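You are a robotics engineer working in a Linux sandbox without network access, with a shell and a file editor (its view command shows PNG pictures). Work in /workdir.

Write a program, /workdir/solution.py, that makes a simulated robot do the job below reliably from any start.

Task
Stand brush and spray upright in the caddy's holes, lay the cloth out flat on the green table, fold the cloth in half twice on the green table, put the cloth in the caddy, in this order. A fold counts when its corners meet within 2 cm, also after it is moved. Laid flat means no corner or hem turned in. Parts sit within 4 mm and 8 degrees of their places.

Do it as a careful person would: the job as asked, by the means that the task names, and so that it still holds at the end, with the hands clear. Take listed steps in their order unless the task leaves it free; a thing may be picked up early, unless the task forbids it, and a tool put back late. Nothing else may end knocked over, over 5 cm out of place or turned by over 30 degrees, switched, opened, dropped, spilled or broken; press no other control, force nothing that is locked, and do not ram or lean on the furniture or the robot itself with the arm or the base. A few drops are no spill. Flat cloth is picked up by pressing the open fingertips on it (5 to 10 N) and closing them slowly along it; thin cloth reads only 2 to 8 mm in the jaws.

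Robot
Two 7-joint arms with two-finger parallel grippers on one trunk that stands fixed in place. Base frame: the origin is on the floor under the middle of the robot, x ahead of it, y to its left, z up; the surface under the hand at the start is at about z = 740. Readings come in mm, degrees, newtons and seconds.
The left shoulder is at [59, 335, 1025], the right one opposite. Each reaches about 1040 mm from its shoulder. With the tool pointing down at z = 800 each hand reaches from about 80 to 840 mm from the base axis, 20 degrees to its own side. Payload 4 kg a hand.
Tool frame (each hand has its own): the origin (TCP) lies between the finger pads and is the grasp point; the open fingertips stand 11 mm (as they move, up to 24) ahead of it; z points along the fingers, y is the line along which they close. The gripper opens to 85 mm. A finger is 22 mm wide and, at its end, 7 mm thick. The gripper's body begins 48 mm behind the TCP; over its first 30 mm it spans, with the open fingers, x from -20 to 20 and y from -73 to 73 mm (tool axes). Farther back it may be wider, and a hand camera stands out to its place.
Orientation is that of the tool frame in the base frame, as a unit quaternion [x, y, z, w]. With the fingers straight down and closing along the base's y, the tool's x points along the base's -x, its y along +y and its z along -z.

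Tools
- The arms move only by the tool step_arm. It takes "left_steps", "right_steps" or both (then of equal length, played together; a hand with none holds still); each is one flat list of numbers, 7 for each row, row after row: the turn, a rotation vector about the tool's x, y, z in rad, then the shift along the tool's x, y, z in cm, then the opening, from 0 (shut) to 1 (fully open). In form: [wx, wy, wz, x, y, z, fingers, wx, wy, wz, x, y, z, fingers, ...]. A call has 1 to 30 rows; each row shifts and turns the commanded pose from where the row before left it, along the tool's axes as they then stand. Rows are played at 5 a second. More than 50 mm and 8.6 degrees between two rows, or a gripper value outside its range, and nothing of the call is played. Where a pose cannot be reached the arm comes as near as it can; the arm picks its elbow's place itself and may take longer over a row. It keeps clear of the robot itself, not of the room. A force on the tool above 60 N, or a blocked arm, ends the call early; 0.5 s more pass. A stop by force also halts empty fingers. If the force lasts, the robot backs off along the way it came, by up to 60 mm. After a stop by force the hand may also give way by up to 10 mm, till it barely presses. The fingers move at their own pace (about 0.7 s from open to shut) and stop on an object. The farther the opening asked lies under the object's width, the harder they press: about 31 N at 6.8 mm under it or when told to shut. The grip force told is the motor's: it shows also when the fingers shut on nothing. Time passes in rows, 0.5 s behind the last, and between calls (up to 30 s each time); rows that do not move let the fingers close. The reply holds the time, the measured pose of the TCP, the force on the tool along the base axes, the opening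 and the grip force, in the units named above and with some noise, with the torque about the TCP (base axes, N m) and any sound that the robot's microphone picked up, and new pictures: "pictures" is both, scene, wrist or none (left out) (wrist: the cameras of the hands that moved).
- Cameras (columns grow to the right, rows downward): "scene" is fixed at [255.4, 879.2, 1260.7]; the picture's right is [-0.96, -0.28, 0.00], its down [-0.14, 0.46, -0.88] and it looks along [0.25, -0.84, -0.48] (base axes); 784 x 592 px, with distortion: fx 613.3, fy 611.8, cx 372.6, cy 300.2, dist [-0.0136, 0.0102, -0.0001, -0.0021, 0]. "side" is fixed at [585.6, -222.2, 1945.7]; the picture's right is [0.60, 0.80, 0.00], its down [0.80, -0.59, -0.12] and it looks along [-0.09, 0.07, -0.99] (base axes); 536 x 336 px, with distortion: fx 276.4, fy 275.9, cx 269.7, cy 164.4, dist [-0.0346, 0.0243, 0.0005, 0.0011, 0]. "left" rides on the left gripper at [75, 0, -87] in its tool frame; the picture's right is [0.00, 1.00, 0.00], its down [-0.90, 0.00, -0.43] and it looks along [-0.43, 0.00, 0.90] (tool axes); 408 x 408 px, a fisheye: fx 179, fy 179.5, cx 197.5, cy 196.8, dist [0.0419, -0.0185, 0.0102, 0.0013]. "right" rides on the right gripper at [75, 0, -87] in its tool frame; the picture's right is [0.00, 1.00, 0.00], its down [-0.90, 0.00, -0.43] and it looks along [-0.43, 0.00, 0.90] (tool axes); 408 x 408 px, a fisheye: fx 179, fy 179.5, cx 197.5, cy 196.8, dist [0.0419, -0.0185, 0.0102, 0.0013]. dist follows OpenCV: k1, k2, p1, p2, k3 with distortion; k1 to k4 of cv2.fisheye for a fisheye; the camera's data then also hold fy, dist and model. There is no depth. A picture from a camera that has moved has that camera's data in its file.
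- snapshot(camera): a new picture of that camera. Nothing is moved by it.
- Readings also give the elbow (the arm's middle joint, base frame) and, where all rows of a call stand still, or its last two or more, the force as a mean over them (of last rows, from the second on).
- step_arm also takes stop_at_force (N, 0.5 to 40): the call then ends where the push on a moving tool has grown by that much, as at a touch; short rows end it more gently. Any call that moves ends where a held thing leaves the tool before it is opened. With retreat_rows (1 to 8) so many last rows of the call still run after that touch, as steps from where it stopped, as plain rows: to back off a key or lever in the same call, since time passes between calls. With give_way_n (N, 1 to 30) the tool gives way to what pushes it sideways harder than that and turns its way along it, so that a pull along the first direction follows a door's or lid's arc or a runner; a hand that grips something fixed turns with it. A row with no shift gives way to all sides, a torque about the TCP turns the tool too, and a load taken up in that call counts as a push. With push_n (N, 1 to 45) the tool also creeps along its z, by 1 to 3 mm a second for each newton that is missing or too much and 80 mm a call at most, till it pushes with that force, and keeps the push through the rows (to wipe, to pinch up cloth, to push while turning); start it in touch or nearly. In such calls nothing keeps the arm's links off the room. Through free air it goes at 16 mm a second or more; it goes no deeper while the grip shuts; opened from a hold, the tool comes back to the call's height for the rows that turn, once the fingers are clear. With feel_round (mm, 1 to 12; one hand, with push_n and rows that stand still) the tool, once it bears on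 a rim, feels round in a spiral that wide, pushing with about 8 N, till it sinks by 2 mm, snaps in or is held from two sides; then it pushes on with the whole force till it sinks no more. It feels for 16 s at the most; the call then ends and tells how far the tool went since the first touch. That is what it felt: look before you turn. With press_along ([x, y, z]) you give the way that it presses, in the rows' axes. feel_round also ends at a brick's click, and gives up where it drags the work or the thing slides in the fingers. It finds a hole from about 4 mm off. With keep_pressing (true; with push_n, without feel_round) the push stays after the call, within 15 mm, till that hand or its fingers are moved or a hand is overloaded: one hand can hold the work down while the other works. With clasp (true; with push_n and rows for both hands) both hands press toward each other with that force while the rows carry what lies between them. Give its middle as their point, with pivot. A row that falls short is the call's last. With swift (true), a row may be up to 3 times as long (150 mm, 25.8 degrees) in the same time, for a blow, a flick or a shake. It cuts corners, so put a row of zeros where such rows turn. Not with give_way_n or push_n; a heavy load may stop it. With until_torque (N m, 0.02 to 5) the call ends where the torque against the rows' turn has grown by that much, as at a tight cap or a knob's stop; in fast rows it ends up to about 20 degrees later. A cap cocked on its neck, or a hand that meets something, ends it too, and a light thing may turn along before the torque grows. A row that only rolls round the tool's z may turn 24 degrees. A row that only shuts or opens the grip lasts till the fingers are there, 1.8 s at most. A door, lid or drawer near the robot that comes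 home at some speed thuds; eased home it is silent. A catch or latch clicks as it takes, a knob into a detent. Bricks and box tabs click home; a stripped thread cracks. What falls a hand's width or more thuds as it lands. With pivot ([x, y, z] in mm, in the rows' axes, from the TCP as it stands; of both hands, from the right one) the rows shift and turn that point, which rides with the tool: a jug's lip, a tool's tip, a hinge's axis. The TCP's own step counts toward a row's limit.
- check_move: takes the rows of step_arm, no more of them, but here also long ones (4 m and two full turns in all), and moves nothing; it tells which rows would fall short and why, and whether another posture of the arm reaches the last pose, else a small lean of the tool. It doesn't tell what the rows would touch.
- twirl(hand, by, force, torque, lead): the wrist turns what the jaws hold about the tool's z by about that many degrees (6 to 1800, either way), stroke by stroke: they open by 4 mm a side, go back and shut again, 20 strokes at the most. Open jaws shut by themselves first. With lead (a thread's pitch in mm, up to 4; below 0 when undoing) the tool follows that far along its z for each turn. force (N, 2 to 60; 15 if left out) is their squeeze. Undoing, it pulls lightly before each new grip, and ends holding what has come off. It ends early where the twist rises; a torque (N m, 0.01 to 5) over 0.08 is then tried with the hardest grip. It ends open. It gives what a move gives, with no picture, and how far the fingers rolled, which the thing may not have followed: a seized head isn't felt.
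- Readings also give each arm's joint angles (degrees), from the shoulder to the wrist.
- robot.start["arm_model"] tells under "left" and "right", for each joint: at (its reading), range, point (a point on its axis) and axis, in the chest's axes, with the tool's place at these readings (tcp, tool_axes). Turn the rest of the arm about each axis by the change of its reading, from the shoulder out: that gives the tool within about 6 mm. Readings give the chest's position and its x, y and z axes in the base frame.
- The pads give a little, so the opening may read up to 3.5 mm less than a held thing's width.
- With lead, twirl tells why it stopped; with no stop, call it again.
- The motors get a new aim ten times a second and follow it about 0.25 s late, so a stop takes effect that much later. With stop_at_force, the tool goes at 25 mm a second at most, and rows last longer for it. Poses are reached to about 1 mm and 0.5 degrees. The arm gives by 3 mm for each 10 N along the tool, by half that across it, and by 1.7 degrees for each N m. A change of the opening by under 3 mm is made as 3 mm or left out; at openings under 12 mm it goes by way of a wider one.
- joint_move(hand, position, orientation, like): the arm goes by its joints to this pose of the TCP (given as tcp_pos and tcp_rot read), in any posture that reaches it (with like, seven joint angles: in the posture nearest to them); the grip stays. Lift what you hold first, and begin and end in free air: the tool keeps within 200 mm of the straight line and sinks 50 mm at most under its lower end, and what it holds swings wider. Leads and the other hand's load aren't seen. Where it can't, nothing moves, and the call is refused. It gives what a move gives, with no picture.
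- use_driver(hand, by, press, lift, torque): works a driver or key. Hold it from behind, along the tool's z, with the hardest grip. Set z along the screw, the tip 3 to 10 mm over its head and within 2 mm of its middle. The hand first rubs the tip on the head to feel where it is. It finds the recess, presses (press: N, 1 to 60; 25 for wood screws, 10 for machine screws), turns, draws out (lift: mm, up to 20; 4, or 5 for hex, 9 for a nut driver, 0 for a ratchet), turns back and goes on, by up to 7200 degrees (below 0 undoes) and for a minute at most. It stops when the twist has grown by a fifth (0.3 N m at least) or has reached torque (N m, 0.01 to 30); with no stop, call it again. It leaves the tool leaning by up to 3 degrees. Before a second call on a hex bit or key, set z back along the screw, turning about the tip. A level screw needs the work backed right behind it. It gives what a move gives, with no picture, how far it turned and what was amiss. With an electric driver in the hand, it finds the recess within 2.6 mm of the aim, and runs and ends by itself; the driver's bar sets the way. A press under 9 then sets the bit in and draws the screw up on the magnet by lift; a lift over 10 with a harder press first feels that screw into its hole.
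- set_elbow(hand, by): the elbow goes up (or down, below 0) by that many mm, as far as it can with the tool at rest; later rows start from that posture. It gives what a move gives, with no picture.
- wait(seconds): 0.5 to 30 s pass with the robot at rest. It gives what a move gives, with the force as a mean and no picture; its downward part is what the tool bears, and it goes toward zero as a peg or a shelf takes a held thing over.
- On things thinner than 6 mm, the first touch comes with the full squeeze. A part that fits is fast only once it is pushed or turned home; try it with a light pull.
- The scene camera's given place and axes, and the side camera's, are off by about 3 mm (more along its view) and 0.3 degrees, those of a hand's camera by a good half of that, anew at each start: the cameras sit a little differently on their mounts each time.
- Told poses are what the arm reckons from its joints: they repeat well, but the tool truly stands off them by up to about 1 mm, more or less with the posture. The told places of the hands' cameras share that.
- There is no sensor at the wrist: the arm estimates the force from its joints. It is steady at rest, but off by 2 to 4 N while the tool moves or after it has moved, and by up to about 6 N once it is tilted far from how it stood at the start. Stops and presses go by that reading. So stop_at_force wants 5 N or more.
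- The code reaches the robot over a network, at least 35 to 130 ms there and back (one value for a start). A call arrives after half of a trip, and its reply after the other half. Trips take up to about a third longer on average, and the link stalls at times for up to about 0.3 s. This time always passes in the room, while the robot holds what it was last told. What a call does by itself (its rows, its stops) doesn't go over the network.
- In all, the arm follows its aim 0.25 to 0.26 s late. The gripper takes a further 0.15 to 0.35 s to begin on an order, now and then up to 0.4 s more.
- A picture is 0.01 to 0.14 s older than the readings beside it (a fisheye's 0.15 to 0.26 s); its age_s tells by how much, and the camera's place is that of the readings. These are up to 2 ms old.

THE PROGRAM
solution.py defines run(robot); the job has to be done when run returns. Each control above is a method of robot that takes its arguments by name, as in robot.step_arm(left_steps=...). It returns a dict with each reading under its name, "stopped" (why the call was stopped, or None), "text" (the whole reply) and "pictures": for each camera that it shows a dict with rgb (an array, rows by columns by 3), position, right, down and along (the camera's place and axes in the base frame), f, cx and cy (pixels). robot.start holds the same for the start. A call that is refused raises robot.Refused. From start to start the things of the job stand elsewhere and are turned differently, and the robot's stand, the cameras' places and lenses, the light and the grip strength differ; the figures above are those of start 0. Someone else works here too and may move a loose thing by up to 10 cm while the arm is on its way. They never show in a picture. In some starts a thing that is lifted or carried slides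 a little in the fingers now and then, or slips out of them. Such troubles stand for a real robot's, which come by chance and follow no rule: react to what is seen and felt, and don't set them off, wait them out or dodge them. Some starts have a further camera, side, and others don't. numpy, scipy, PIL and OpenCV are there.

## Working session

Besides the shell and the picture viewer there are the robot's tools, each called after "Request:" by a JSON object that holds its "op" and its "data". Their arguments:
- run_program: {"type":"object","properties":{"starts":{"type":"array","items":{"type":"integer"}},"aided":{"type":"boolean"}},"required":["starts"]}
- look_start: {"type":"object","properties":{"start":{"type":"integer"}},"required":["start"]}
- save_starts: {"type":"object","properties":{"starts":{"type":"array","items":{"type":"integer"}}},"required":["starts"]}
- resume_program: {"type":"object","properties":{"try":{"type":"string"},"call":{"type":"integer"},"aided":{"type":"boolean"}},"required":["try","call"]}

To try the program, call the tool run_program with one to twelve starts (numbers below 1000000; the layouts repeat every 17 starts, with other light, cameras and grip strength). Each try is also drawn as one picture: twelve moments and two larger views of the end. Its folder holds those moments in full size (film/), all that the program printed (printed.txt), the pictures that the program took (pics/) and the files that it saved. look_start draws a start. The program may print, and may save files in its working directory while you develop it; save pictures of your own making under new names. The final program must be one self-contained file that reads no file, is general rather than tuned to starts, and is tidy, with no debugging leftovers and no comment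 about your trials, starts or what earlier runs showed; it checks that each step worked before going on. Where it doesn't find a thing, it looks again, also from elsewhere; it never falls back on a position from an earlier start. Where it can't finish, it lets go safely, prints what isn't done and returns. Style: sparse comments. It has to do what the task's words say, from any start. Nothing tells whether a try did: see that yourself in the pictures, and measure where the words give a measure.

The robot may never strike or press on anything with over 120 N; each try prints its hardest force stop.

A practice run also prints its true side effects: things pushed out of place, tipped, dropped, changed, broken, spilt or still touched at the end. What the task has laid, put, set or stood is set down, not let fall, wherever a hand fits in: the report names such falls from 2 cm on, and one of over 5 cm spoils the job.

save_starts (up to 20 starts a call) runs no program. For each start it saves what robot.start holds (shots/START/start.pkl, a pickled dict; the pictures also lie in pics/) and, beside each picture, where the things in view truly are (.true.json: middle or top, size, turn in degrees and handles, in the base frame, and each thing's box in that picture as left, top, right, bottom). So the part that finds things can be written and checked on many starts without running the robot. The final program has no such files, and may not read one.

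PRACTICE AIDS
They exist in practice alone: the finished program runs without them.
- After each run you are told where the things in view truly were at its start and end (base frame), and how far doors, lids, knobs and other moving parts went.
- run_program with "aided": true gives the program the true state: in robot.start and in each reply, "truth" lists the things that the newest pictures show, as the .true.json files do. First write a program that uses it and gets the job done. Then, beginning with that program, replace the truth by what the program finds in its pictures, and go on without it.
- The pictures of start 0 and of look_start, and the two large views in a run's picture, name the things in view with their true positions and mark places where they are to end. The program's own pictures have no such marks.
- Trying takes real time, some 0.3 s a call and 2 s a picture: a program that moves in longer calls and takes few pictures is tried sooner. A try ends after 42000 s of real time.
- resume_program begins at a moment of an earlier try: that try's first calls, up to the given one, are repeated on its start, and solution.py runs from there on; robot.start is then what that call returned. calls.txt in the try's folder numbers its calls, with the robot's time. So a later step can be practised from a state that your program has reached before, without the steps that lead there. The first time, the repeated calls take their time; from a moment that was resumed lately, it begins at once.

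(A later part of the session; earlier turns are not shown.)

```bash
cd /workdir && cat dev/cloth.py
```

```text
# ---------------------------------------------------------------- handling the cloth

def jaws(xy, height, a, w):
    """Pose that puts the middle between the fingertips at a place; open fingers are shorter."""
    return to(P(xy, TOP + height + abs(a[1]) / 5) - (TIP - 13 * (w / 85) ** 2.6) * pose_rot(a)[:, 2], a, w)


def anchored(anchor, out, a, w, step=0):
    """Place and angles of jaws with one finger at anchor and the other farther out, lower by step."""
    roll = math.asin(step / (w + 7))
    return anchor + out * (w / 2 + 3.5) * math.cos(roll), vec(a[0], a[1], math.degrees(roll) * np.sign(toward(a[0] + 90) @ out))


class Edge:
    """A stretch of the cloth between both hands."""

    def __init__(self, arms, apart=0):
        left, right = (arms.tip(h)[:2] for h in HANDS)
        self.centre, self.span, self.apart = (left + right) / 2, norm(left - right), apart
        self.line = 90 + wrap(heading(left - right) - 90)
        self.yaws = {h: arms.a[h][0] - self.line for h in HANDS}

    def at(self, centre, height, roll=0, line=90, span=None):
        """Leg that holds it level, the left hand toward line, with the wrists rolled ahead and leaning apart."""
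        d = toward(line)
        return {h: tip_to(h, P(centre + OUT[h] * d * (span or self.span) / 2, TOP + height), self.yaws[h] + line,
                          lean=perp(d) * roll - OUT[h] * d * self.apart) for h in HANDS}

    def lift(self, goal, height, span=None):
        """Legs that raise it and square it up on the way to a place."""
        return [self.at(self.centre + (goal - self.centre) * t, height * share, line=self.line + (90 - self.line) * t,
                        span=self.span + ((span or self.span) - self.span) * min(1, 2 * t))
                for t, share in ((0.03, 0.3), (0.15, 0.85), (0.4, 1), (0.7, 1), (1, 1))]


class ClothHands(Bench):
    camera_error, doubted = None, False

    def shape(self, h, z=1.5):
        cam = self.look(h)
        if h == "left" and self.camera_error is not None:
            cam.p -= self.R[h] @ self.camera_error
        return Shape(cam, (self.near - 40, self.far, self.right, self.left + 40), TOP + z)

    def view(self, h, xy, height=420, yaw=180, z=1.5):
        """The cloth from straight above, by one hand's camera; an idle hand goes out of the way."""
        idle = [k for k in HANDS if not self.holds(k)]
        self.move(*self.rise(idle, 110), {k: self.camera_over(k, xy, height, yaw) if k == h else self.park(k) for k in idle}, REST)
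        return self.shape(h, z)

    def survey(self, at, z):
        for h in HANDS:
            self.untangle(h)
        for elsewhere in (vec(480, self.mid + 200), self.caddy.centre, vec(660, self.mid)):
            for _ in range(2):
                s = self.view("left" if at[1] > -100 else "right", at, z=z)
                if not s.area or (s.whole and norm(s.centre - at) < 130):
                    break
                at = s.centre
            if s.area:
                self.find_caddy([Sight(self.look("right"))], again=True)
                return s
            at = elsewhere
        raise Trouble("the cloth is not to be seen")

    def true_camera(self, s):
        """The same view with the hand turned round tells how far the left camera's pictures are off."""
        turned = self.view("left", s.centre, yaw=0)
        error = (turned.centre - s.centre) / 2 if turned.whole else vec(0, 0)
        log("   camera", -error, "true", s.quad()[0].mean(0) - np.mean(self.robot.cloth["own_corners"], 0)[:2] if self.robot.cloth else "")  #D
        self.camera_error = self.R["left"].T @ P(error * (norm(error) < 8), 0)

    def grip_at(self, h, xy, yaw, pitch=0, then=None, step=180):
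        """Place and angles for a pinch; None where the hand does not get to it."""
        holes = [self.caddy.hole(side) for side in (1, -1)]
        if not self.on_table(xy, 15) or min(norm(xy - p) for p in holes) < 85:
            return None
        yaw = pick_yaw(h, xy, yaw, step, then, INWARD[h], holes)
        ways = (vec(yaw, pitch + p, 0) for p in sorted(range(-15, 16, 5), key=abs))
        return next(((xy, a) for a in ways if in_reach(h, P(xy, TOP), a)), None)

    def approach(self, grips, width, pile=0, seen=None):
        """Bring the open fingertips just over the cloth, unless it has left where it was seen."""
        def at(height):
            return {h: jaws(xy, height, a, width) for h, (xy, a) in grips.items()}
        idle, first = [h for h in HANDS if not self.holds(h)], next(iter(grips))
        self.move(*self.rise(idle, 70), {**{h: self.park(h) for h in idle}, **at(110 if seen else 80)}, REST if seen else at(pile + 22))
        if seen:
            self.doubted = not self.doubted and self.shape(first).beyond(seen, grips[first][0]) > 700
            if self.doubted:
                log("   moved!")  #D
                return False
            self.move(at(pile + 22))
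        self.move({**at(pile + 4), "speed": 100})
        return True

    def shut(self, hands, shift=(0, 0, 3.5)):
        half = vec(*shift) * (0.5, 0.5, 1)
        self.move({h: to(self.p[h] + half) for h in hands}, *([{h: to(w=5) for h in hands}] if K // 4 % 2 else []), {h: to(self.p[h] + shift, w=0) for h in hands})
        # The jaws squeeze from their first touch on, so a wad that gives way is held weakly.
        weak = [h for h in hands if self.holds(h) and self.last[h + "_grasp_force"] < 10]
        if weak:
            log("   weak", *["%.1f:%d" % (self.width(h), self.last[h + "_grasp_force"]) for h in weak])  #D
            self.move({h: to(w=self.width(h) + 4) for h in weak}, {h: to(w=0) for h in weak})
        log("   pinched", *["%.1f:%d" % (self.width(h), self.last[h + "_grasp_force"]) for h in hands])  #D
        return all(map(self.holds, hands))

    def pinch(self, grips, width, pile=0, seen=None):
        """Press the open fingertips on the cloth and close them along it."""
        if not self.approach(grips, width, pile, seen):
            return False
        widths = (width, width, *np.linspace(width, 10 + 0.75 * pile, round(width / 8) + 1))
        self.move(*[{h: to(w=w) for h in grips} for w in widths], push_n=7)
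        return self.shut(grips)

    def unpinch(self, hands, width):
        self.move(*[{h: to(w=w) for h in hands} for w in (0, 0, *np.linspace(12, width, 7))], push_n=5)

    def sweep(self, h, anchor, out, a, widths, push, step=0, seen=None):
        """Press on a packet and open or close the jaws along it, while the finger at anchor stays where it is."""
        spots = [anchored(anchor, out, a, w, step) for w in widths]
        if not self.approach({h: spots[0]}, widths[0], 10, seen):
            return False
        self.move({h: to(), "rows": 4}, push_n=push)
        poses = [jaws(xy, 0, a, w) for (xy, a), w in zip(spots, widths)]
        off = self.p[h] - poses[0]["p"]
        self.move(*[{h: to(t["p"] + off, t["a"], w)} for t, w in zip(poses, [*widths[1:], widths[-1]])], push_n=push)
        return True

    def let_go(self, hands, width=26):
        self.move({h: to(w=width) for h in hands}, {"rows": 2}, {h: to(self.p[h] - self.R[h][:, 2] * 55) for h in hands}, speed=120)

    def put_down(self):
        """Lower whatever the hands hold to the table and let it go."""
        shut = [h for h in HANDS if self.w[h] == 0]
        high = [h for h in shut if self.holds(h) and self.tip(h)[2] > TOP + 30]
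        if high:
            self.move(*self.rise(shut, 110), {h: tip_to(h, vec(480, self.mid + OUT[h] * 90, TOP + 20), self.a[h][0]) for h in high})
        if shut:
            self.let_go(shut)

    def draw(self, edge, path, speed, y=0):
        """Take an edge through places (from the table's near edge, height, roll); tells whether it is still held."""
        if all(map(self.holds, HANDS)):
            self.move(*[edge.at(vec(self.near + x, self.mid + y), *pose) for x, *pose in path], speed=speed)
        return all(map(self.holds, HANDS))

    def comb_place(self, h):
        return vec(self.near - 60, self.mid + OUT[h] * 140)

    @staticmethod
    def comb(hang, roll=0):
        """A path that draws a hanging hem over the table's near edge, so that no corner lands pointing ahead."""
        return [(-62, hang + 20, roll), (-60, hang + 2, roll), (-25, hang - 42, roll), (60, hang - 53, roll)]


class Unfolding(ClothHands):
    tried, relaid = (), 0
    last_held, strokes = vec(1, 0), ()

    def reach_in(self, h, point, aim, back, w=None):
        """Pose of a nearly level hand, camera below, that stands back from a point."""
        yaw = INWARD[h] + OUT[h] * aim
        a = leaned(yaw, toward(yaw) * 76)
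        return to(point - back * pose_rot(a)[:, 2], a, w)

    def sight_tip(self, h, top, height):
        """Find the lowest corner of the hanging cloth from two sides."""
        views = []
        for _ in range(4):
            self.move({h: self.reach_in(h, P(top, height + 50), (-25, 15)[len(views)], 125, 85)}, REST)
            cam = self.look(h)
            tips = hanging_tips(cam, top)
            was, height = height, np.clip(tips[0][2] if tips else height + 90, TOP + 100, top[2] - 170)
            if tips and height < was + 45:
                views.append((cam.p, tips))
            if len(views) == 2:
                return lowest_tip(views, top), height
        return None, height

    def catch_corner(self, h):
        """Let the cloth hang from hand h and take its lowest corner with the other hand."""
        f, here = other(h), self.tip(h)
        top, height = vec(520, self.mid + (25 if h == "left" else -15), TOP + 520), TOP + 170
        legs = [{h: tip_to(h, top, INWARD[h]), f: self.reach_in(f, P(top, height + 50), -25, 125, 85)}, {"rows": 3}]
        if here[2] < TOP + 300:
            over = here if here[1] < self.mid - 170 else (here + top) / 2
            legs.insert(0, {h: tip_to(h, P(over, TOP + 350), (self.a[h][0] + INWARD[h]) / 2),
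                            f: to(vec(480, self.mid + OUT[f] * 270, TOP + 270), (INWARD[f], 0, 0), 85)})
        self.move(*legs)
        for back in (8, -4, -4):
            if not self.holds(h):
                break
            tip, height = self.sight_tip(f, top, height)
            note(self, "hang")  #D
            log("   tip", tip)  #D
            if tip is not None:
                grip = tip + unit(top - tip) * 27
                self.move({f: self.reach_in(f, grip, 5, 80)}, {f: self.reach_in(f, grip, 5, back), "speed": 120}, {f: to(w=0)})
                if self.holds(f):
                    return self.holds(h)
                self.move({f: to(w=85)}, {"rows": 1}, {f: self.reach_in(f, grip, 5, 125)})
        return False

    def stretch(self, edge, centre, height, most):
        """Move the hands apart till the edge is taut, and take that for its span."""
        self.move(edge.at(centre, height, span=most), stop_at_force=5, speed=25)
        edge.span = Edge(self).span - 5
        log("   taut", edge.span, "of", most)  #D

    def lay_doubled(self, h):
        """From a point in hand h and the corner below it, lay the cloth down doubled, so that a side corner shows."""
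        f, edge = other(h), Edge(self)
        edge.yaws = {k: INWARD[k] - 90 for k in HANDS}
        span, middle = norm(self.tip(h) - self.p[f]), (self.tip(h) + self.tip(f)) / 2
        start, end = vec(720, self.mid + 10), vec(max(345, self.near + 60), self.mid + 10)
        legs = []
        for t in (1 / 3, 2 / 3):
            c, d = middle + (P(start, TOP + 290) - middle) * t, rot((1, 0, 0), -OUT[h] * 90 * t) @ UP * (span - 35) / 2
            legs.append({h: tip_to(h, c + d, INWARD[h]), f: tip_to(f, c - d, INWARD[f], lean=toward(INWARD[f]) * 76 * (1 - t))})
        self.move(*legs, edge.at(start, 290, span=span - 25))
        if all(map(self.holds, HANDS)):
            self.stretch(edge, start, 290, span + 15)
            self.move(*[edge.at(start + (end - start) * t, z) for t, z in ((0.2, 256), (0.53, 147), (0.86, 41), (1, 6))], speed=200)
        return self.holds(f) and self.tip(f)[2] < TOP + 20

    def lay_flat(self, way, span=None):
        """Lift the two held corners with the hem taut between them, and lay the cloth out behind them."""
        edge, end = Edge(self), max(325 - self.near, 85)
        start = vec(self.near + (60 if way > 0 else end + 395), self.mid)
        self.move(*edge.lift(start, 315, span or SIDE - 80), {"rows": 2})
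        if span:
            edge.span = span
        elif all(map(self.holds, HANDS)):
            self.stretch(edge, start, 315, SIDE - 40)
        if way > 0:
            path = self.comb(278) + [(190, 175), (290, 70), (340, 26)]
        else:
            path = [(end + x, z) for x, z in ((390, 285), (305, 258), (175, 160), (55, 65), (0, 26))]
        # The hem hangs below the fingers: a step back lays it down pointing outward.
        self.draw(edge, path, 200)
        self.draw(edge, [(path[-1][0] - 28 * way, 4)], 80)
        self.last_held, self.strokes = vec(way, 0), ()

    def corner_grip(self, s, h, tip, inward, then=None):
        depth = next((d for d in range(28, 58, 2) if s.footing(tip + inward * d, heading(inward), 40) > 0.7), 58)
        return self.grip_at(h, tip + inward * depth, heading(inward), then=then)

    def side_corner(self, s, h):
        """The corner at the end of the hem that runs from hand h."""
        here, k = self.tip(h)[:2], int(h == "right")
        corners = [q for q in s.corners if q.seen and 65 < q.angle < 108 and 205 < norm(here - q.tip) < SIDE + 5
                   and q.tip[0] > here[0] + 100 and q.sides[k] @ unit(here - q.tip) > 0.9]
        return max(corners, key=lambda q: OUT[h] * heading(q.tip - here), default=None)

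    def unfold(self, h):
        """With some of the cloth in hand h, work toward two neighbouring corners and lay it out by them."""
        for _ in range(4):
            f = other(h)
            if not self.catch_corner(h):
                return
            if norm(self.tip(h) - self.p[f]) < 290:
                self.move({h: to(w=40)}, {"rows": 2}, {h: self.park(h)})
            elif self.lay_doubled(h):
                self.let_go([h], 30)
                s = self.view(h, vec(self.tip(f)[0] + 150, self.mid + OUT[h] * 20), 330, 180 + OUT[h] * 45)
                corner = self.side_corner(s, f)
                grip = corner and self.corner_grip(s, h, corner.tip, corner.inward, then=(self.comb_place(h), OUT[h] * 50))
                note(self, "tent", s, [grip] if grip else [])  #D
                if grip and self.pinch({h: grip}, 40):
                    return self.lay_flat(1)
                if grip:
                    self.let_go([h])
            else:
                return
            h = f

    def hem_grips(self, s):
        """Grips just inside two sound corners with a whole hem between them, the way to lay and the span."""
        if self.relaid > 3 or s.area < 0.62 * SIDE ** 2:
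            return None
        found = []
        for p, q in ((p, q) for p in s.corners for q in s.corners if min(p.worth, q.worth) > 0.4):
            d, length = unit(q.tip - p.tip), norm(q.tip - p.tip)
            if not SIDE - 32 < length < SIDE + 12 or p.sides[0] @ d < 0.95 or q.sides[1] @ d > -0.95:
                continue
            way = 1 if d[1] > -0.2 else -1
            line, grips = 90 + wrap(heading(d * way) - 90), {}
            for h, c, along, across in (("right" if way > 0 else "left", p, *p.sides), ("left" if way > 0 else "right", q, *q.sides[::-1])):
                later = self.comb_place(h) if way > 0 else vec(340, self.mid + OUT[h] * 140)
                grips[h] = self.grip_at(h, c.tip + along * 14 + across * 30, line, then=(later, 90 - line))
            if all(grips.values()):
                worth = p.worth * q.worth + 0.1 * way + 0.2 * perp(d) @ self.last_held - max(0, SIDE - 4 - length) / 60
                found.append((worth, grips, way, np.clip(length, SIDE - 8, SIDE) - 28))
        return max(found, key=lambda x: x[0])[1:] if found else None

    def any_grip(self, s):
        """A hand and its grip on the most promising corner of the outline."""
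        found = []
        spots = [(q.tip, q.inward, q.worth + 0.1 * q.seen + norm(q.tip - s.centre) / 500) for q in s.corners]
        for tip, inward, worth in spots + [(s.centre + (28, 0), vec(-1, 0), -0.5)]:
            for h in HANDS:
                grip = self.corner_grip(s, h, tip, inward)
                if grip and abs(self.caddy.room(grip[0]) + 2) > 40:
                    again = sum(norm(grip[0] - xy) < 25 for xy in self.tried)
                    found.append((worth - norm(grip[0] - SHOULDER[h]) / 3000 - 0.5 * again, h, grip))
        if not found:
            raise Trouble("the cloth is out of reach")
        return max(found, key=lambda x: x[0])[1:]

    def open_out(self, s):
        hem = self.hem_grips(s)
        self.relaid = self.relaid + 1 if hem else 0
        if hem:
            note(self, "relay%d" % hem[1], s, hem[0].values())  #D
            if self.pinch(hem[0], 40):
                self.lay_flat(*hem[1:])
        else:
            h, grip = self.any_grip(s)
            self.tried += (grip[0],)
            note(self, "first", s, [grip])  #D
            if self.pinch({h: grip}, 40, 10 * (self.caddy.room(grip[0]) < 0)):
                self.unfold(h)


class Smoothing(Unfolding):
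    def free_for_finger(self, xy):
        return self.on_table(xy, 12) and self.caddy.room(xy) > 28 and all(norm(xy - self.caddy.hole(k)) > 85 for k in (1, -1))

    def pick_stroke(self, s):
        """Where to hold, and from where to where to wipe, to take the most slack out of a spread cloth."""
        if s.area < 0.62 * SIDE ** 2 or len(self.strokes) > 7:
            return None
        lines = [(end, out, start + out * 25, SIDE - norm(end - start)) for end, out, start in s.chords()]
        ears = [(end, out, end - out * 240, 2.5 * missing) for end, out, missing in s.blunt_corners() if missing > 6]
        turned_in = max(line[3] for line in lines) > 75 or any(ear[3] > 30 for ear in ears)
        found = []
        for end, out, hold, slack in lines + [ear for ear in ears if self.relaid and ear[3] < 50]:
            before = [was for at, way, was in self.strokes if abs(way @ out) > 0.9 and abs((end - at) @ perp(out)) < 60]
            in_vain = before and slack > before[-1] - 6
            turned_in |= bool(in_vain and slack > 25)
            beyond = max((k for k in range(0, int(min(slack, 90)) + 1, 2) if self.free_for_finger(end + out * k)), default=0)
            if slack > 13 and beyond > slack / 2 and self.free_for_finger(hold) and not in_vain:
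                worth = slack + 12 * out @ self.last_held + norm(end - s.centre) / 5
                found.append((worth, hold, end - out * 8, end + out * beyond, slack))
        if found and not (turned_in and self.hem_grips(s)):
            return max(found, key=lambda x: x[0])[1:]

    def smooth(self, hold, start, end, slack):
        """One hand holds the cloth down while the other's fingertips wipe outward over the hem."""
        out, holes = unit(end - start), [self.caddy.hole(side) for side in (1, -1)]
        self.strokes += ((end, out, slack),)
        h = "left" if heading(start) > heading(hold) else "right"
        spots = {h: start, other(h): hold}
        yaws = {k: pick_yaw(k, xy, heading(out) + 90, now=self.a[k][0], shun=holes) for k, xy in spots.items()}

        def at(height):
            return {k: tip_to(k, P(xy, TOP + height), yaws[k], 0) for k, xy in spots.items()}
        self.move(*self.rise(HANDS, 90), at(110), at(24), {**at(6), "speed": 100})
        if all(norm(self.tip(k) - P(xy, TOP + 6)) < 10 for k, xy in spots.items()):
            self.move({other(h): to(), "rows": 3}, push_n=15, keep_pressing=True)
            self.move({h: to(), "rows": 3}, {h: tip_to(h, P(end, TOP + 6), yaws[h])}, push_n=6, speed=80)
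        self.move({h: to(self.p[h] + UP * 20)}, *self.rise(HANDS, 70), {k: to(w=40) for k in HANDS})


class Folding(ClothHands):
    facing, patted, misses = 0, False, 0

    def halve(self, s):
        """Pinch both ends of the middle line, lift the cloth till it hangs doubled and lay it down so."""
        ends = max(s.middle_lines(), key=lambda ends: ends[0][1] - ends[1][1])
        d = unit(ends[0] - ends[1])
        # The upper layer is left a little short, as the second fold fans it outward.
        grips = {h: self.grip_at(h, s.rim(p + 2 * perp(d), -OUT[h] * d) - OUT[h] * d * 13, heading(d), then=(self.comb_place(h), 90 - heading(d)))
                 for h, p in zip(HANDS, ends)}
        note(self, "halve", s, [g for g in grips.values() if g])  #D
        if not all(grips.values()):
            return self.open_out(s)
        if self.pinch(grips, 40, 0, s):
            edge = Edge(self)
            self.move(*edge.lift(vec(self.near + 40, self.mid), 175))
            self.draw(edge, self.comb(142, 18) + [(150, 45, 25), (240, 12, 30)], 140)

    def quarter(self, s):
        ends = max(s.middle_lines(), key=lambda ends: ends[0][0] - ends[1][0])
        d = unit(ends[0] - ends[1])
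        grips = {h: self.grip_at(h, s.rim(p, -OUT[h] * d) - OUT[h] * d * 17, heading(d) + 180, -12 * OUT[h], step=360)
                 for h, p in zip(HANDS, ends)}
        note(self, "quarter", s, [g for g in grips.values() if g])  #D
        if not all(grips.values()):
            return self.open_out(s)
        if not self.pinch(grips, 64, 3, s):
            return
        self.misses += 1
        if self.misses < 3 and not all(3.2 < self.width(h) < 6.5 for h in HANDS):
            return self.unpinch(HANDS, 64)
        edge = Edge(self, 12)
        self.move(edge.at(edge.centre, 120, line=edge.line), *edge.lift(vec(self.near + 60, self.mid + 20), 170)[1:], speed=180)
        peek(self, "q hung")  #D
        self.draw(edge, self.comb(130, 22) + [(120, 42, 38), (180, 18, 45)], 130, 20)
        self.facing, self.patted, self.misses = 0, False, 0

    def pat(self, s, h="right"):
        """Stroke the packet's layers out along both hems toward its open corner."""
        corners = s.quad()[0]
        k = np.argmax(corners @ toward(self.facing + 225))
        note(self, "pat", s)  #D
        for start, beside, first in ((corners[k - 3], corners[k - 1], 16), (corners[k - 1], corners[k - 3], 35)):
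            out, line = unit(corners[k] - start), start + unit(beside - corners[k]) * 24
            for anchor in (line + out * first, line + out * (norm(corners[k] - start) - 96)):
                grip = self.grip_at(h, anchor + out * 28, heading(out) + 90)
                if grip:
                    self.sweep(h, anchor, out, grip[1], np.linspace(12, 85, 11), (4, 7)[K // 2 % 2])
                    self.move({h: to(self.p[h] + UP * 25)}, speed=120)
                    peek(self, "stroked")  #D
        self.patted = True

    def stow(self, s, h="right"):
        """Take the packet by its last fold, let it hang and lay it into the tray from the tray's left wall on."""
        fold, back = max(s.middle_lines(), key=lambda ends: (ends[0] - ends[1]) @ toward(self.facing))
        d, caddy = unit(fold - back), self.caddy
        V = (K + self.stows) % 2  #D
        width = (64, 80)[V]
        anchor = s.rim(fold, -d) - d * (width - 11)
        grip = self.grip_at(h, anchor + d * 25, heading(d) + 270, step=360)
        note(self, "stow%d" % V, s, [grip] if grip else [])  #D
        if not grip:
            return self.open_out(s)
        if not self.sweep(h, anchor, d, grip[1], np.linspace(width, 14, width // 5), 6, 5.5, s):
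            return
        peek(self, "swept", h)  #D
        if not self.shut([h], P(-4 * d, (3.5, 0)[V])) or self.width(h) < 3.4:
            return
        peek(self, "shut", h)  #D

        def over(left, height, roll=0):
            return {h: tip_to(h, P(caddy.at(6, left), TOP + height), caddy.yaw + 180, lean=toward(caddy.yaw + 90) * roll)}
        self.move({h: to(self.p[h] + P(-15 * d, 70))}, {h: to(self.p[h] + P(-55 * d, 165))}, over(135, 175), speed=150)
        peek(self, "hung")  #D
        if self.holds(h):
            self.move(over(130, 152), over(92, 141), over(52, 123, 8), over(7, 88, 18), over(-28, 48, 28), over(-47, 20, 35), speed=130)
            self.facing, self.patted = caddy.yaw - 90, False
            self.stows += 1  #D
```

```bash
cd /workdir && cat dev/job.py dev/dbg.py dev/mock7.py b3.py
```

```text
# ---------------------------------------------------------------- the job

class Job(ItemWork, Smoothing, Folding):
    STEPS = ("stand the brush in the caddy", "stand the spray in the caddy", "lay the cloth out flat",
             "fold the cloth in half", "fold the cloth a second time", "put the cloth in the caddy")
    done = 0
    cap, stows = 400, 0  #D

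    def stage(self, s):
        """How many of the cloth's four steps its outline bears out."""
        corners, stray = s.quad()
        sides = np.sort(np.linalg.norm(corners - np.roll(corners, 1, 0), axis=1))
        skew = abs(norm(corners[0] - corners[2]) - norm(corners[1] - corners[3]))
        tc = np.array(self.robot.cloth["own_corners"]) if self.robot.cloth else np.zeros((4, 3))  #D
        gaps = np.sort([norm(tc[i] - tc[j]) for i in range(4) for j in range(i)]).round()  #D
        log("   stage? area %.3f stray %.1f skew %.1f whole %s" % (s.area / SIDE ** 2, stray, skew, s.whole), sides, "gaps", gaps, "open", self.robot.cloth and self.robot.cloth["lies_open"])  #D
        if not s.whole:
            return 0
        if s.area > 0.6 * SIDE ** 2: log("   slack", [round(SIDE - norm(p - q)) for p, _, q in s.chords()[::2]], [round(b[2]) for b in s.blunt_corners()])  #D
        if s.area > 0.925 * SIDE ** 2 and stray < 14 and skew < 30:
            shortest = min(norm(end - start) for end, _, start in s.chords())
            return int(shortest > SIDE - 18 - self.relaid and all(missing < 6 for *_, missing in s.blunt_corners()))
        if sides[0] > 132 and sides[1] < 167 and SIDE - 18 < sides[2] and sides[3] < SIDE + 12 and stray < 14:
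            return 2
        if sides[0] > 135 and sides[3] < 175 and stray < 20:
            return 4 if all(self.caddy.room(p) < 0 for p in corners) else 3
        return 0

    def stand_items(self):
        self.raise_elbows()
        self.find_fixtures()
        self.places = {item: self.locate(item) for item in (BRUSH, SPRAY)}
        sights = self.sights
        for item in self.places:
            self.sights = sights
            self.stand_in_hole(item)
            self.done += 1

    def do_cloth(self, stage=0):
        at = vec(480, self.mid + 120 * (not stage))
        for _ in range(90):
            s = self.survey(at, (1.5, 3, 6, 10)[min(stage, 3)])
            seen = self.stage(s)
            stage = seen if seen <= stage + 1 else 0
            self.done, at, stroke = 2 + stage, s.centre, self.pick_stroke(s)
            if self.robot.t > self.cap + 250 * (stage > 0) or (stage < 3 and self.stows):  #D
                note(self, "end%d" % stage, s)  #D
                raise Trouble("cap")  #D
            if stroke:
                note(self, "wipe", s, lines=[stroke[:3]])  #D
                log("   stroke", "%d@%d" % (stroke[3], heading(stroke[2] - stroke[1])))  #D
                self.smooth(*stroke)
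                stage = 0
            elif stage == 1 and self.camera_error is None and at[1] > -100:
                self.true_camera(s)
            elif stage > 2 and not self.patted:
                self.pat(s)
            elif stage == 4 and self.stows < 2:  #D
                self.stow(s)  #D
                self.put_down()  #D
            elif stage == 4:
                note(self, "end4", s)  #D
                return
            else:
                (self.open_out, self.halve, self.quarter, self.stow)[stage](s)
                self.put_down()
                at = (vec(self.near + 270, self.mid), vec(self.near + 180, self.mid), vec(self.near + 130, self.mid + 20), self.caddy.centre)[stage]
        raise Trouble("the cloth would not take its shape")

    def check_items(self):
        """Look at the caddy once more, and stand anew what has left its hole."""
        self.sights = [Sight(self.look("right"))]
        for item in (BRUSH, SPRAY):
            for turn in range(4):
                if self.find_caddy(self.sights) and self.in_hole(item, self.sights):
                    break
                self.look_around(turn)
            else:
                self.stand_in_hole(item)

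    def clear_hands(self):
        self.put_down()
        self.move(*self.rise(HANDS, 200), {h: self.park(h) for h in HANDS})


def run(robot):
    robot = Spy(robot)  #D
    job = Job(robot)
    try:
        job.stand_items()
        job.do_cloth()
        job.check_items()
    except (Trouble, robot.Refused) as trouble:
        log("TROUBLE", trouble)  #D
        print(f"Stopped, as {trouble}. Not done: {'; '.join(Job.STEPS[job.done:]) or 'the last check'}.")
    try:
        job.clear_hands()
    except robot.Refused as refusal:
        print(f"The hands are not clear: {refusal}")
    log("end real", _time.time() - _T0, "t", robot.t, "done", job.done)  #D


import time as _time, pickle as _pickle, os as _os
_LOG = open("log.txt", "a")
_N = [0]
SHOW = []
_T0 = _time.time()
try:
    K = int(_os.getcwd().split("start")[-1].split("_")[0])
except ValueError:
    K = 0
np.set_printoptions(precision=1, suppress=True, linewidth=200)


def log(*a):
    print(*[("%.2f" % x if isinstance(x, float) else x) for x in a], file=_LOG, flush=True)


def T(rb, name):
    return rb.things.get(name) or {"top": [0, 0, 0], "centre": [0, 0, 0], "tilt": None}


def true_item(rb, item):
    t = T(rb, "dusting brush" if item.name == "brush" else "screen spray")
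    return t["centre"], t["tilt"]


class Spy:
    def __init__(self, robot):
        self._r, self.start, self.Refused = robot, robot.start, robot.Refused
        self.n, self.t, self.things = 0, 0, {}
        self.learn(robot.start)

    def learn(self, r):
        for t in (r.get("truth") or []):
            if "centre" in t or t["name"] != "caddy":
                self.things[t["name"]] = t
        self.cloth = self.things.get("cloth")

    def __getattr__(self, name):
        f = getattr(self._r, name)

        def call(**k):
            r = f(**k)
            self.n += 1
            self.t = r.get("time", self.t)
            if name == "snapshot":
                self.learn(r)
            elif name != "check_move":
                extra = [l for l in r["text"].split("\n") if not l.startswith(("left_", "right_", "chest", "time")) and "joints allow" not in l]
                hs = [h for h in HANDS if h + "_steps" in k or k.get("hand") == h]
                log(f"  #{self.n} t={self.t}", {a: b for a, b in k.items() if not a.endswith("steps")} or "",
                    *[f"| {h[0]} {r[h+'_tcp_pos']} F{r[h+'_force']} w{r[h+'_width']} g{r[h+'_grasp_force']} j{[round(j) for j in r[h+'_joint angles']]}" for h in hs], *[e[:220] for e in extra])
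            return r
        return call


def peek(job, tag, cam="scene"):
    job.robot.snapshot(camera=cam)
    t = job.robot.cloth
    if t:
        log("   peek", tag, job.robot.n, [[round(x, 1) for x in c] for c in t["own_corners"]], "top", t["top_z"], "tip", job.tip("right"))


def note(job, tag, s=None, marks=(), lines=()):
    rb = job.robot
    t = rb.cloth
    _N[0] += 1
    log(f"== {_N[0]:02d} {tag} call={rb.n} t={rb.t} real={_time.time()-_T0:.0f}", "" if not t else f"true {[[round(x) for x in c] for c in t['own_corners']]} top {t['top_z']} open {t['lies_open']}")
    if SHOW:
        ims = []
        for f, m, tips in SHOW:
            im = np.ascontiguousarray(np.clip(f, 0, 255).astype(np.uint8)[..., ::-1])
            cv2.drawContours(im, cv2.findContours(m.astype(np.uint8), cv2.RETR_EXTERNAL, cv2.CHAIN_APPROX_NONE)[0], -1, (0, 255, 255), 1)
            for c in tips:
                cv2.circle(im, (int(c[0]), int(c[1])), 5, (0, 0, 255), 1)
            ims.append(im)
        cv2.imwrite(f"{_N[0]:02d}_{tag}.png", np.hstack(ims))
        SHOW.clear()
    if s is not None:
        im = np.ascontiguousarray(np.clip(s.image * 1.2, 0, 255).astype(np.uint8)[..., ::-1])
        px = lambda p: tuple(int(round(x)) for x in (np.array(p[:2]) - s.origin)[::-1])
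        if s.area:
            for q in s.corners:
                cv2.circle(im, px(q.tip), 4, (0, 0, 255) if q.worth > 0.5 else (0, 200, 255) if q.worth > 0.15 else (128, 128, 128), 1)
            log("     area %.3f whole %s" % (s.area / 9e4, s.whole), *[f"[{q.tip} a{q.angle:.0f} r{q.runs} b{q.blunt:.1f} w{q.worth:.2f}]" for q in s.corners if q.worth > 0.1])
        for c in (t["own_corners"] if t else []):
            cv2.drawMarker(im, px(c), (255, 255, 255), cv2.MARKER_CROSS, 7)
        for a, b, c in lines:
            cv2.circle(im, px(a), 6, (255, 0, 255), 2)
            cv2.arrowedLine(im, px(b), px(c), (255, 0, 255), 2)
        for g, y in marks:
            d = toward(y[0])
            for sg in (1, -1):
                cv2.line(im, px(g + perp(d) * sg * 17 - d * 11), px(g + perp(d) * sg * 17 + d * 11), (255, 0, 255), 3)
        cv2.imwrite(f"{_N[0]:02d}_{tag}.png", im[::-1, ::-1])
import sys,os
os.makedirs('/tmp/mk_start0',exist_ok=True); os.chdir('/tmp/mk_start0')
if os.path.exists('log.txt'): os.remove('log.txt')
exec(open('/workdir/solution.py').read())
sys.path.insert(0,'/workdir/dev'); import mock, json, glob
k=int(sys.argv[1]); variant=sys.argv[2]; K=int(sys.argv[3]) if len(sys.argv)>3 else 0
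TT={t['name']:t for f in glob.glob(f'/workdir/shots/{k}/pics/*.true.json') for t in json.load(open(f))['things']}
tb=TT['green table']['top']
BLUE=(55,120,200)
def sq(c,a,b,turn=0):
    d=toward(turn); return [P(vec(*c)+d*i*a/2+perp(d)*j*b/2,741.5) for i,j in ((1,1),(-1,1),(-1,-1),(1,-1))]
class Script:
    n=0
    def held(s,m,h): return 4.0
    def polys(s,m,cam):
        hi=[h for h in HANDS if m.w[h]==0 and m.p[h][2]>1200]
        if hi:
            t=m.p[hi[0]]+24*m.R[hi[0]][:,2]; return [([t,t+vec(60,0,-250),t+vec(0,0,-400),t+vec(-60,0,-250)],BLUE)]
        if any(m.w[h]==0 for h in HANDS) and s.n==1:
            x=max(345,job.near+60); return [([vec(x,job.mid+200,741),vec(x+210,job.mid+10,741),vec(x,job.mid-180,741)],BLUE)]
        mid=job.mid; N=job.near
        c=vec(N+210,mid) if variant!='n' else vec(max(325,N+85)+150,mid)
        turn={'a':8,'r':-12,'s':0,'n':5}[variant]
        seq=[None,sq((430,200 if variant!='r' else -60),150,120,20)]+[sq(c,280,315,turn) if variant!='s' else sq(c,315,280,turn)]*7+[
             sq((N+250 if variant!='n' else 520,mid),314,314,2),sq((N+170,mid),155,315),sq((N+110,mid+20),156,156),sq(job.caddy.centre,155,155)]
        return [(seq[s.n],BLUE)]
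sc=Script(); rb=Spy(mock.Mock(k,Cam,sc)); rb.cloth=None; rb.learn=lambda r:None
def jm(hand,position,orientation,like):
    log('JOINT MOVE',hand,np.round(rb._r.arm[hand].q)); a=rb._r.arm[hand]; a.q=np.array(like,float); rb._r.R[hand]=Rot.from_quat(orientation).as_matrix(); a.go(rb._r.p[hand],rb._r.R[hand]); return rb._r.reply()
rb._r.joint_move=jm
job=Job(rb); job.stowed=False
job.near,job.far,job.right,job.left=tb[0]-345,tb[0]+345,tb[1]-440,tb[1]+440
job.caddy=Caddy(tb[0]-190,tb[1]-290,0); job.mid=max(0,job.caddy.centre[1]+107.5+215)
job.find_caddy=lambda s,again=False:True
job.move({"left": job.camera_over("left", vec(500, 200), 470, 270),"right": job.camera_over("right", vec(530, -320), 470, 90)})
sv=job.survey
def survey(at,z):
    sc.n+=1; return sv(at,z)
job.survey=survey
job.cap=1e9; job.last_held=vec(1,0)
job.do_cloth()
print('table',tb,'t',rb.t)
for l in open('log.txt'):
    if 'MOCK' in l: print('   ',l.split('|')[0][:14],l[l.index('MOCK'):].strip())
    elif l.startswith('==') or 'JOINT' in l or 'moved' in l: print(l.split()[2] if l.startswith('==') else l.strip(),end=' ')
print()
import sys,re,glob
for f in sorted(glob.glob(f'/workdir/runs/{sys.argv[1]}_start*/log.txt'),key=lambda f:int(f.split('start')[1].split('/')[0])):
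    k=f.split('start')[1].split('/')[0]
    if len(sys.argv)>2 and k not in sys.argv[2:]: continue
    out=[]; on=False
    for l in open(f):
        l=l.strip()
        if l.startswith('stage?'):
            on=True
            m=re.match(r'stage\? area (\S+) stray (\S+) skew (\S+) whole (\S+) \[(.*)\] gaps \[(.*)\] open (\S+)',l)
            a=float(m.group(1)); g=[round(float(x)) for x in m.group(6).split()]
            out.append('\n A%.2f'%a+('' if a<0.2 else ' st%.0f'%float(m.group(2)))+(' sk%.0f'%float(m.group(3)) if float(m.group(3))>18 and a>0.9 else '')+(' %s'%[round(float(x)) for x in m.group(5).split()] if 0.23<a<0.6 else '')+(' gaps%s'%(g if g[-1]<90 else g[:2]) if g[1]<45 and a>0.2 else '')+('' if m.group(4)=='True' else ' NOTWHOLE'))
        elif not on: continue
        elif l.startswith('slack'):
            a,b=re.findall(r'\[(.*?)\]',l); a=a.replace(',','').split(); b=[int(x) for x in b.split(',')]
            out.append(','.join(a[:3])+'|'+','.join(a[3:])+(' B%d'%max(b) if max(b)>5 else ''))
        elif l.startswith('=='):
            p=l.split(); out.append(f"{p[1]}{p[2]}" + (f"#{p[3][5:]}" if p[2] not in('hang','hung','wipe') else ''))
        elif l.startswith('#'):
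            m=re.search(r'j\[[^\]]*\] ([a-zA-Z].*)$',l)
            if "'like'" in l: out.append('JM')
            if m:
                t=m.group(1)
                if 'goes on pressing' in t or 'keeps pressing' in t: continue
                out.append('' if 'changed by as much' in t else '!'+l.split()[0]+('LOST' if 'left the tool' in t else ' '+re.sub(r'approached as far as the arm can|hand out of reach|\(1 is at[^)]*\)','',t)[:80]))
        elif l.startswith('area'): pass
        elif l.startswith('tip'): out.append('' if '[' in l else 'NOTIP')
        elif l.startswith('pinched'): out.append('w'+'/'.join('%.1f'%float(x) for x in l.split()[1:]))
        elif l.startswith('taut'): out.append('t%.0f'%float(l.split()[1]))
        else: out.append(l.replace('stroke ','')[:90])
    print('##',k,' '.join(x for x in out if x).replace(' \n','\n'))
```

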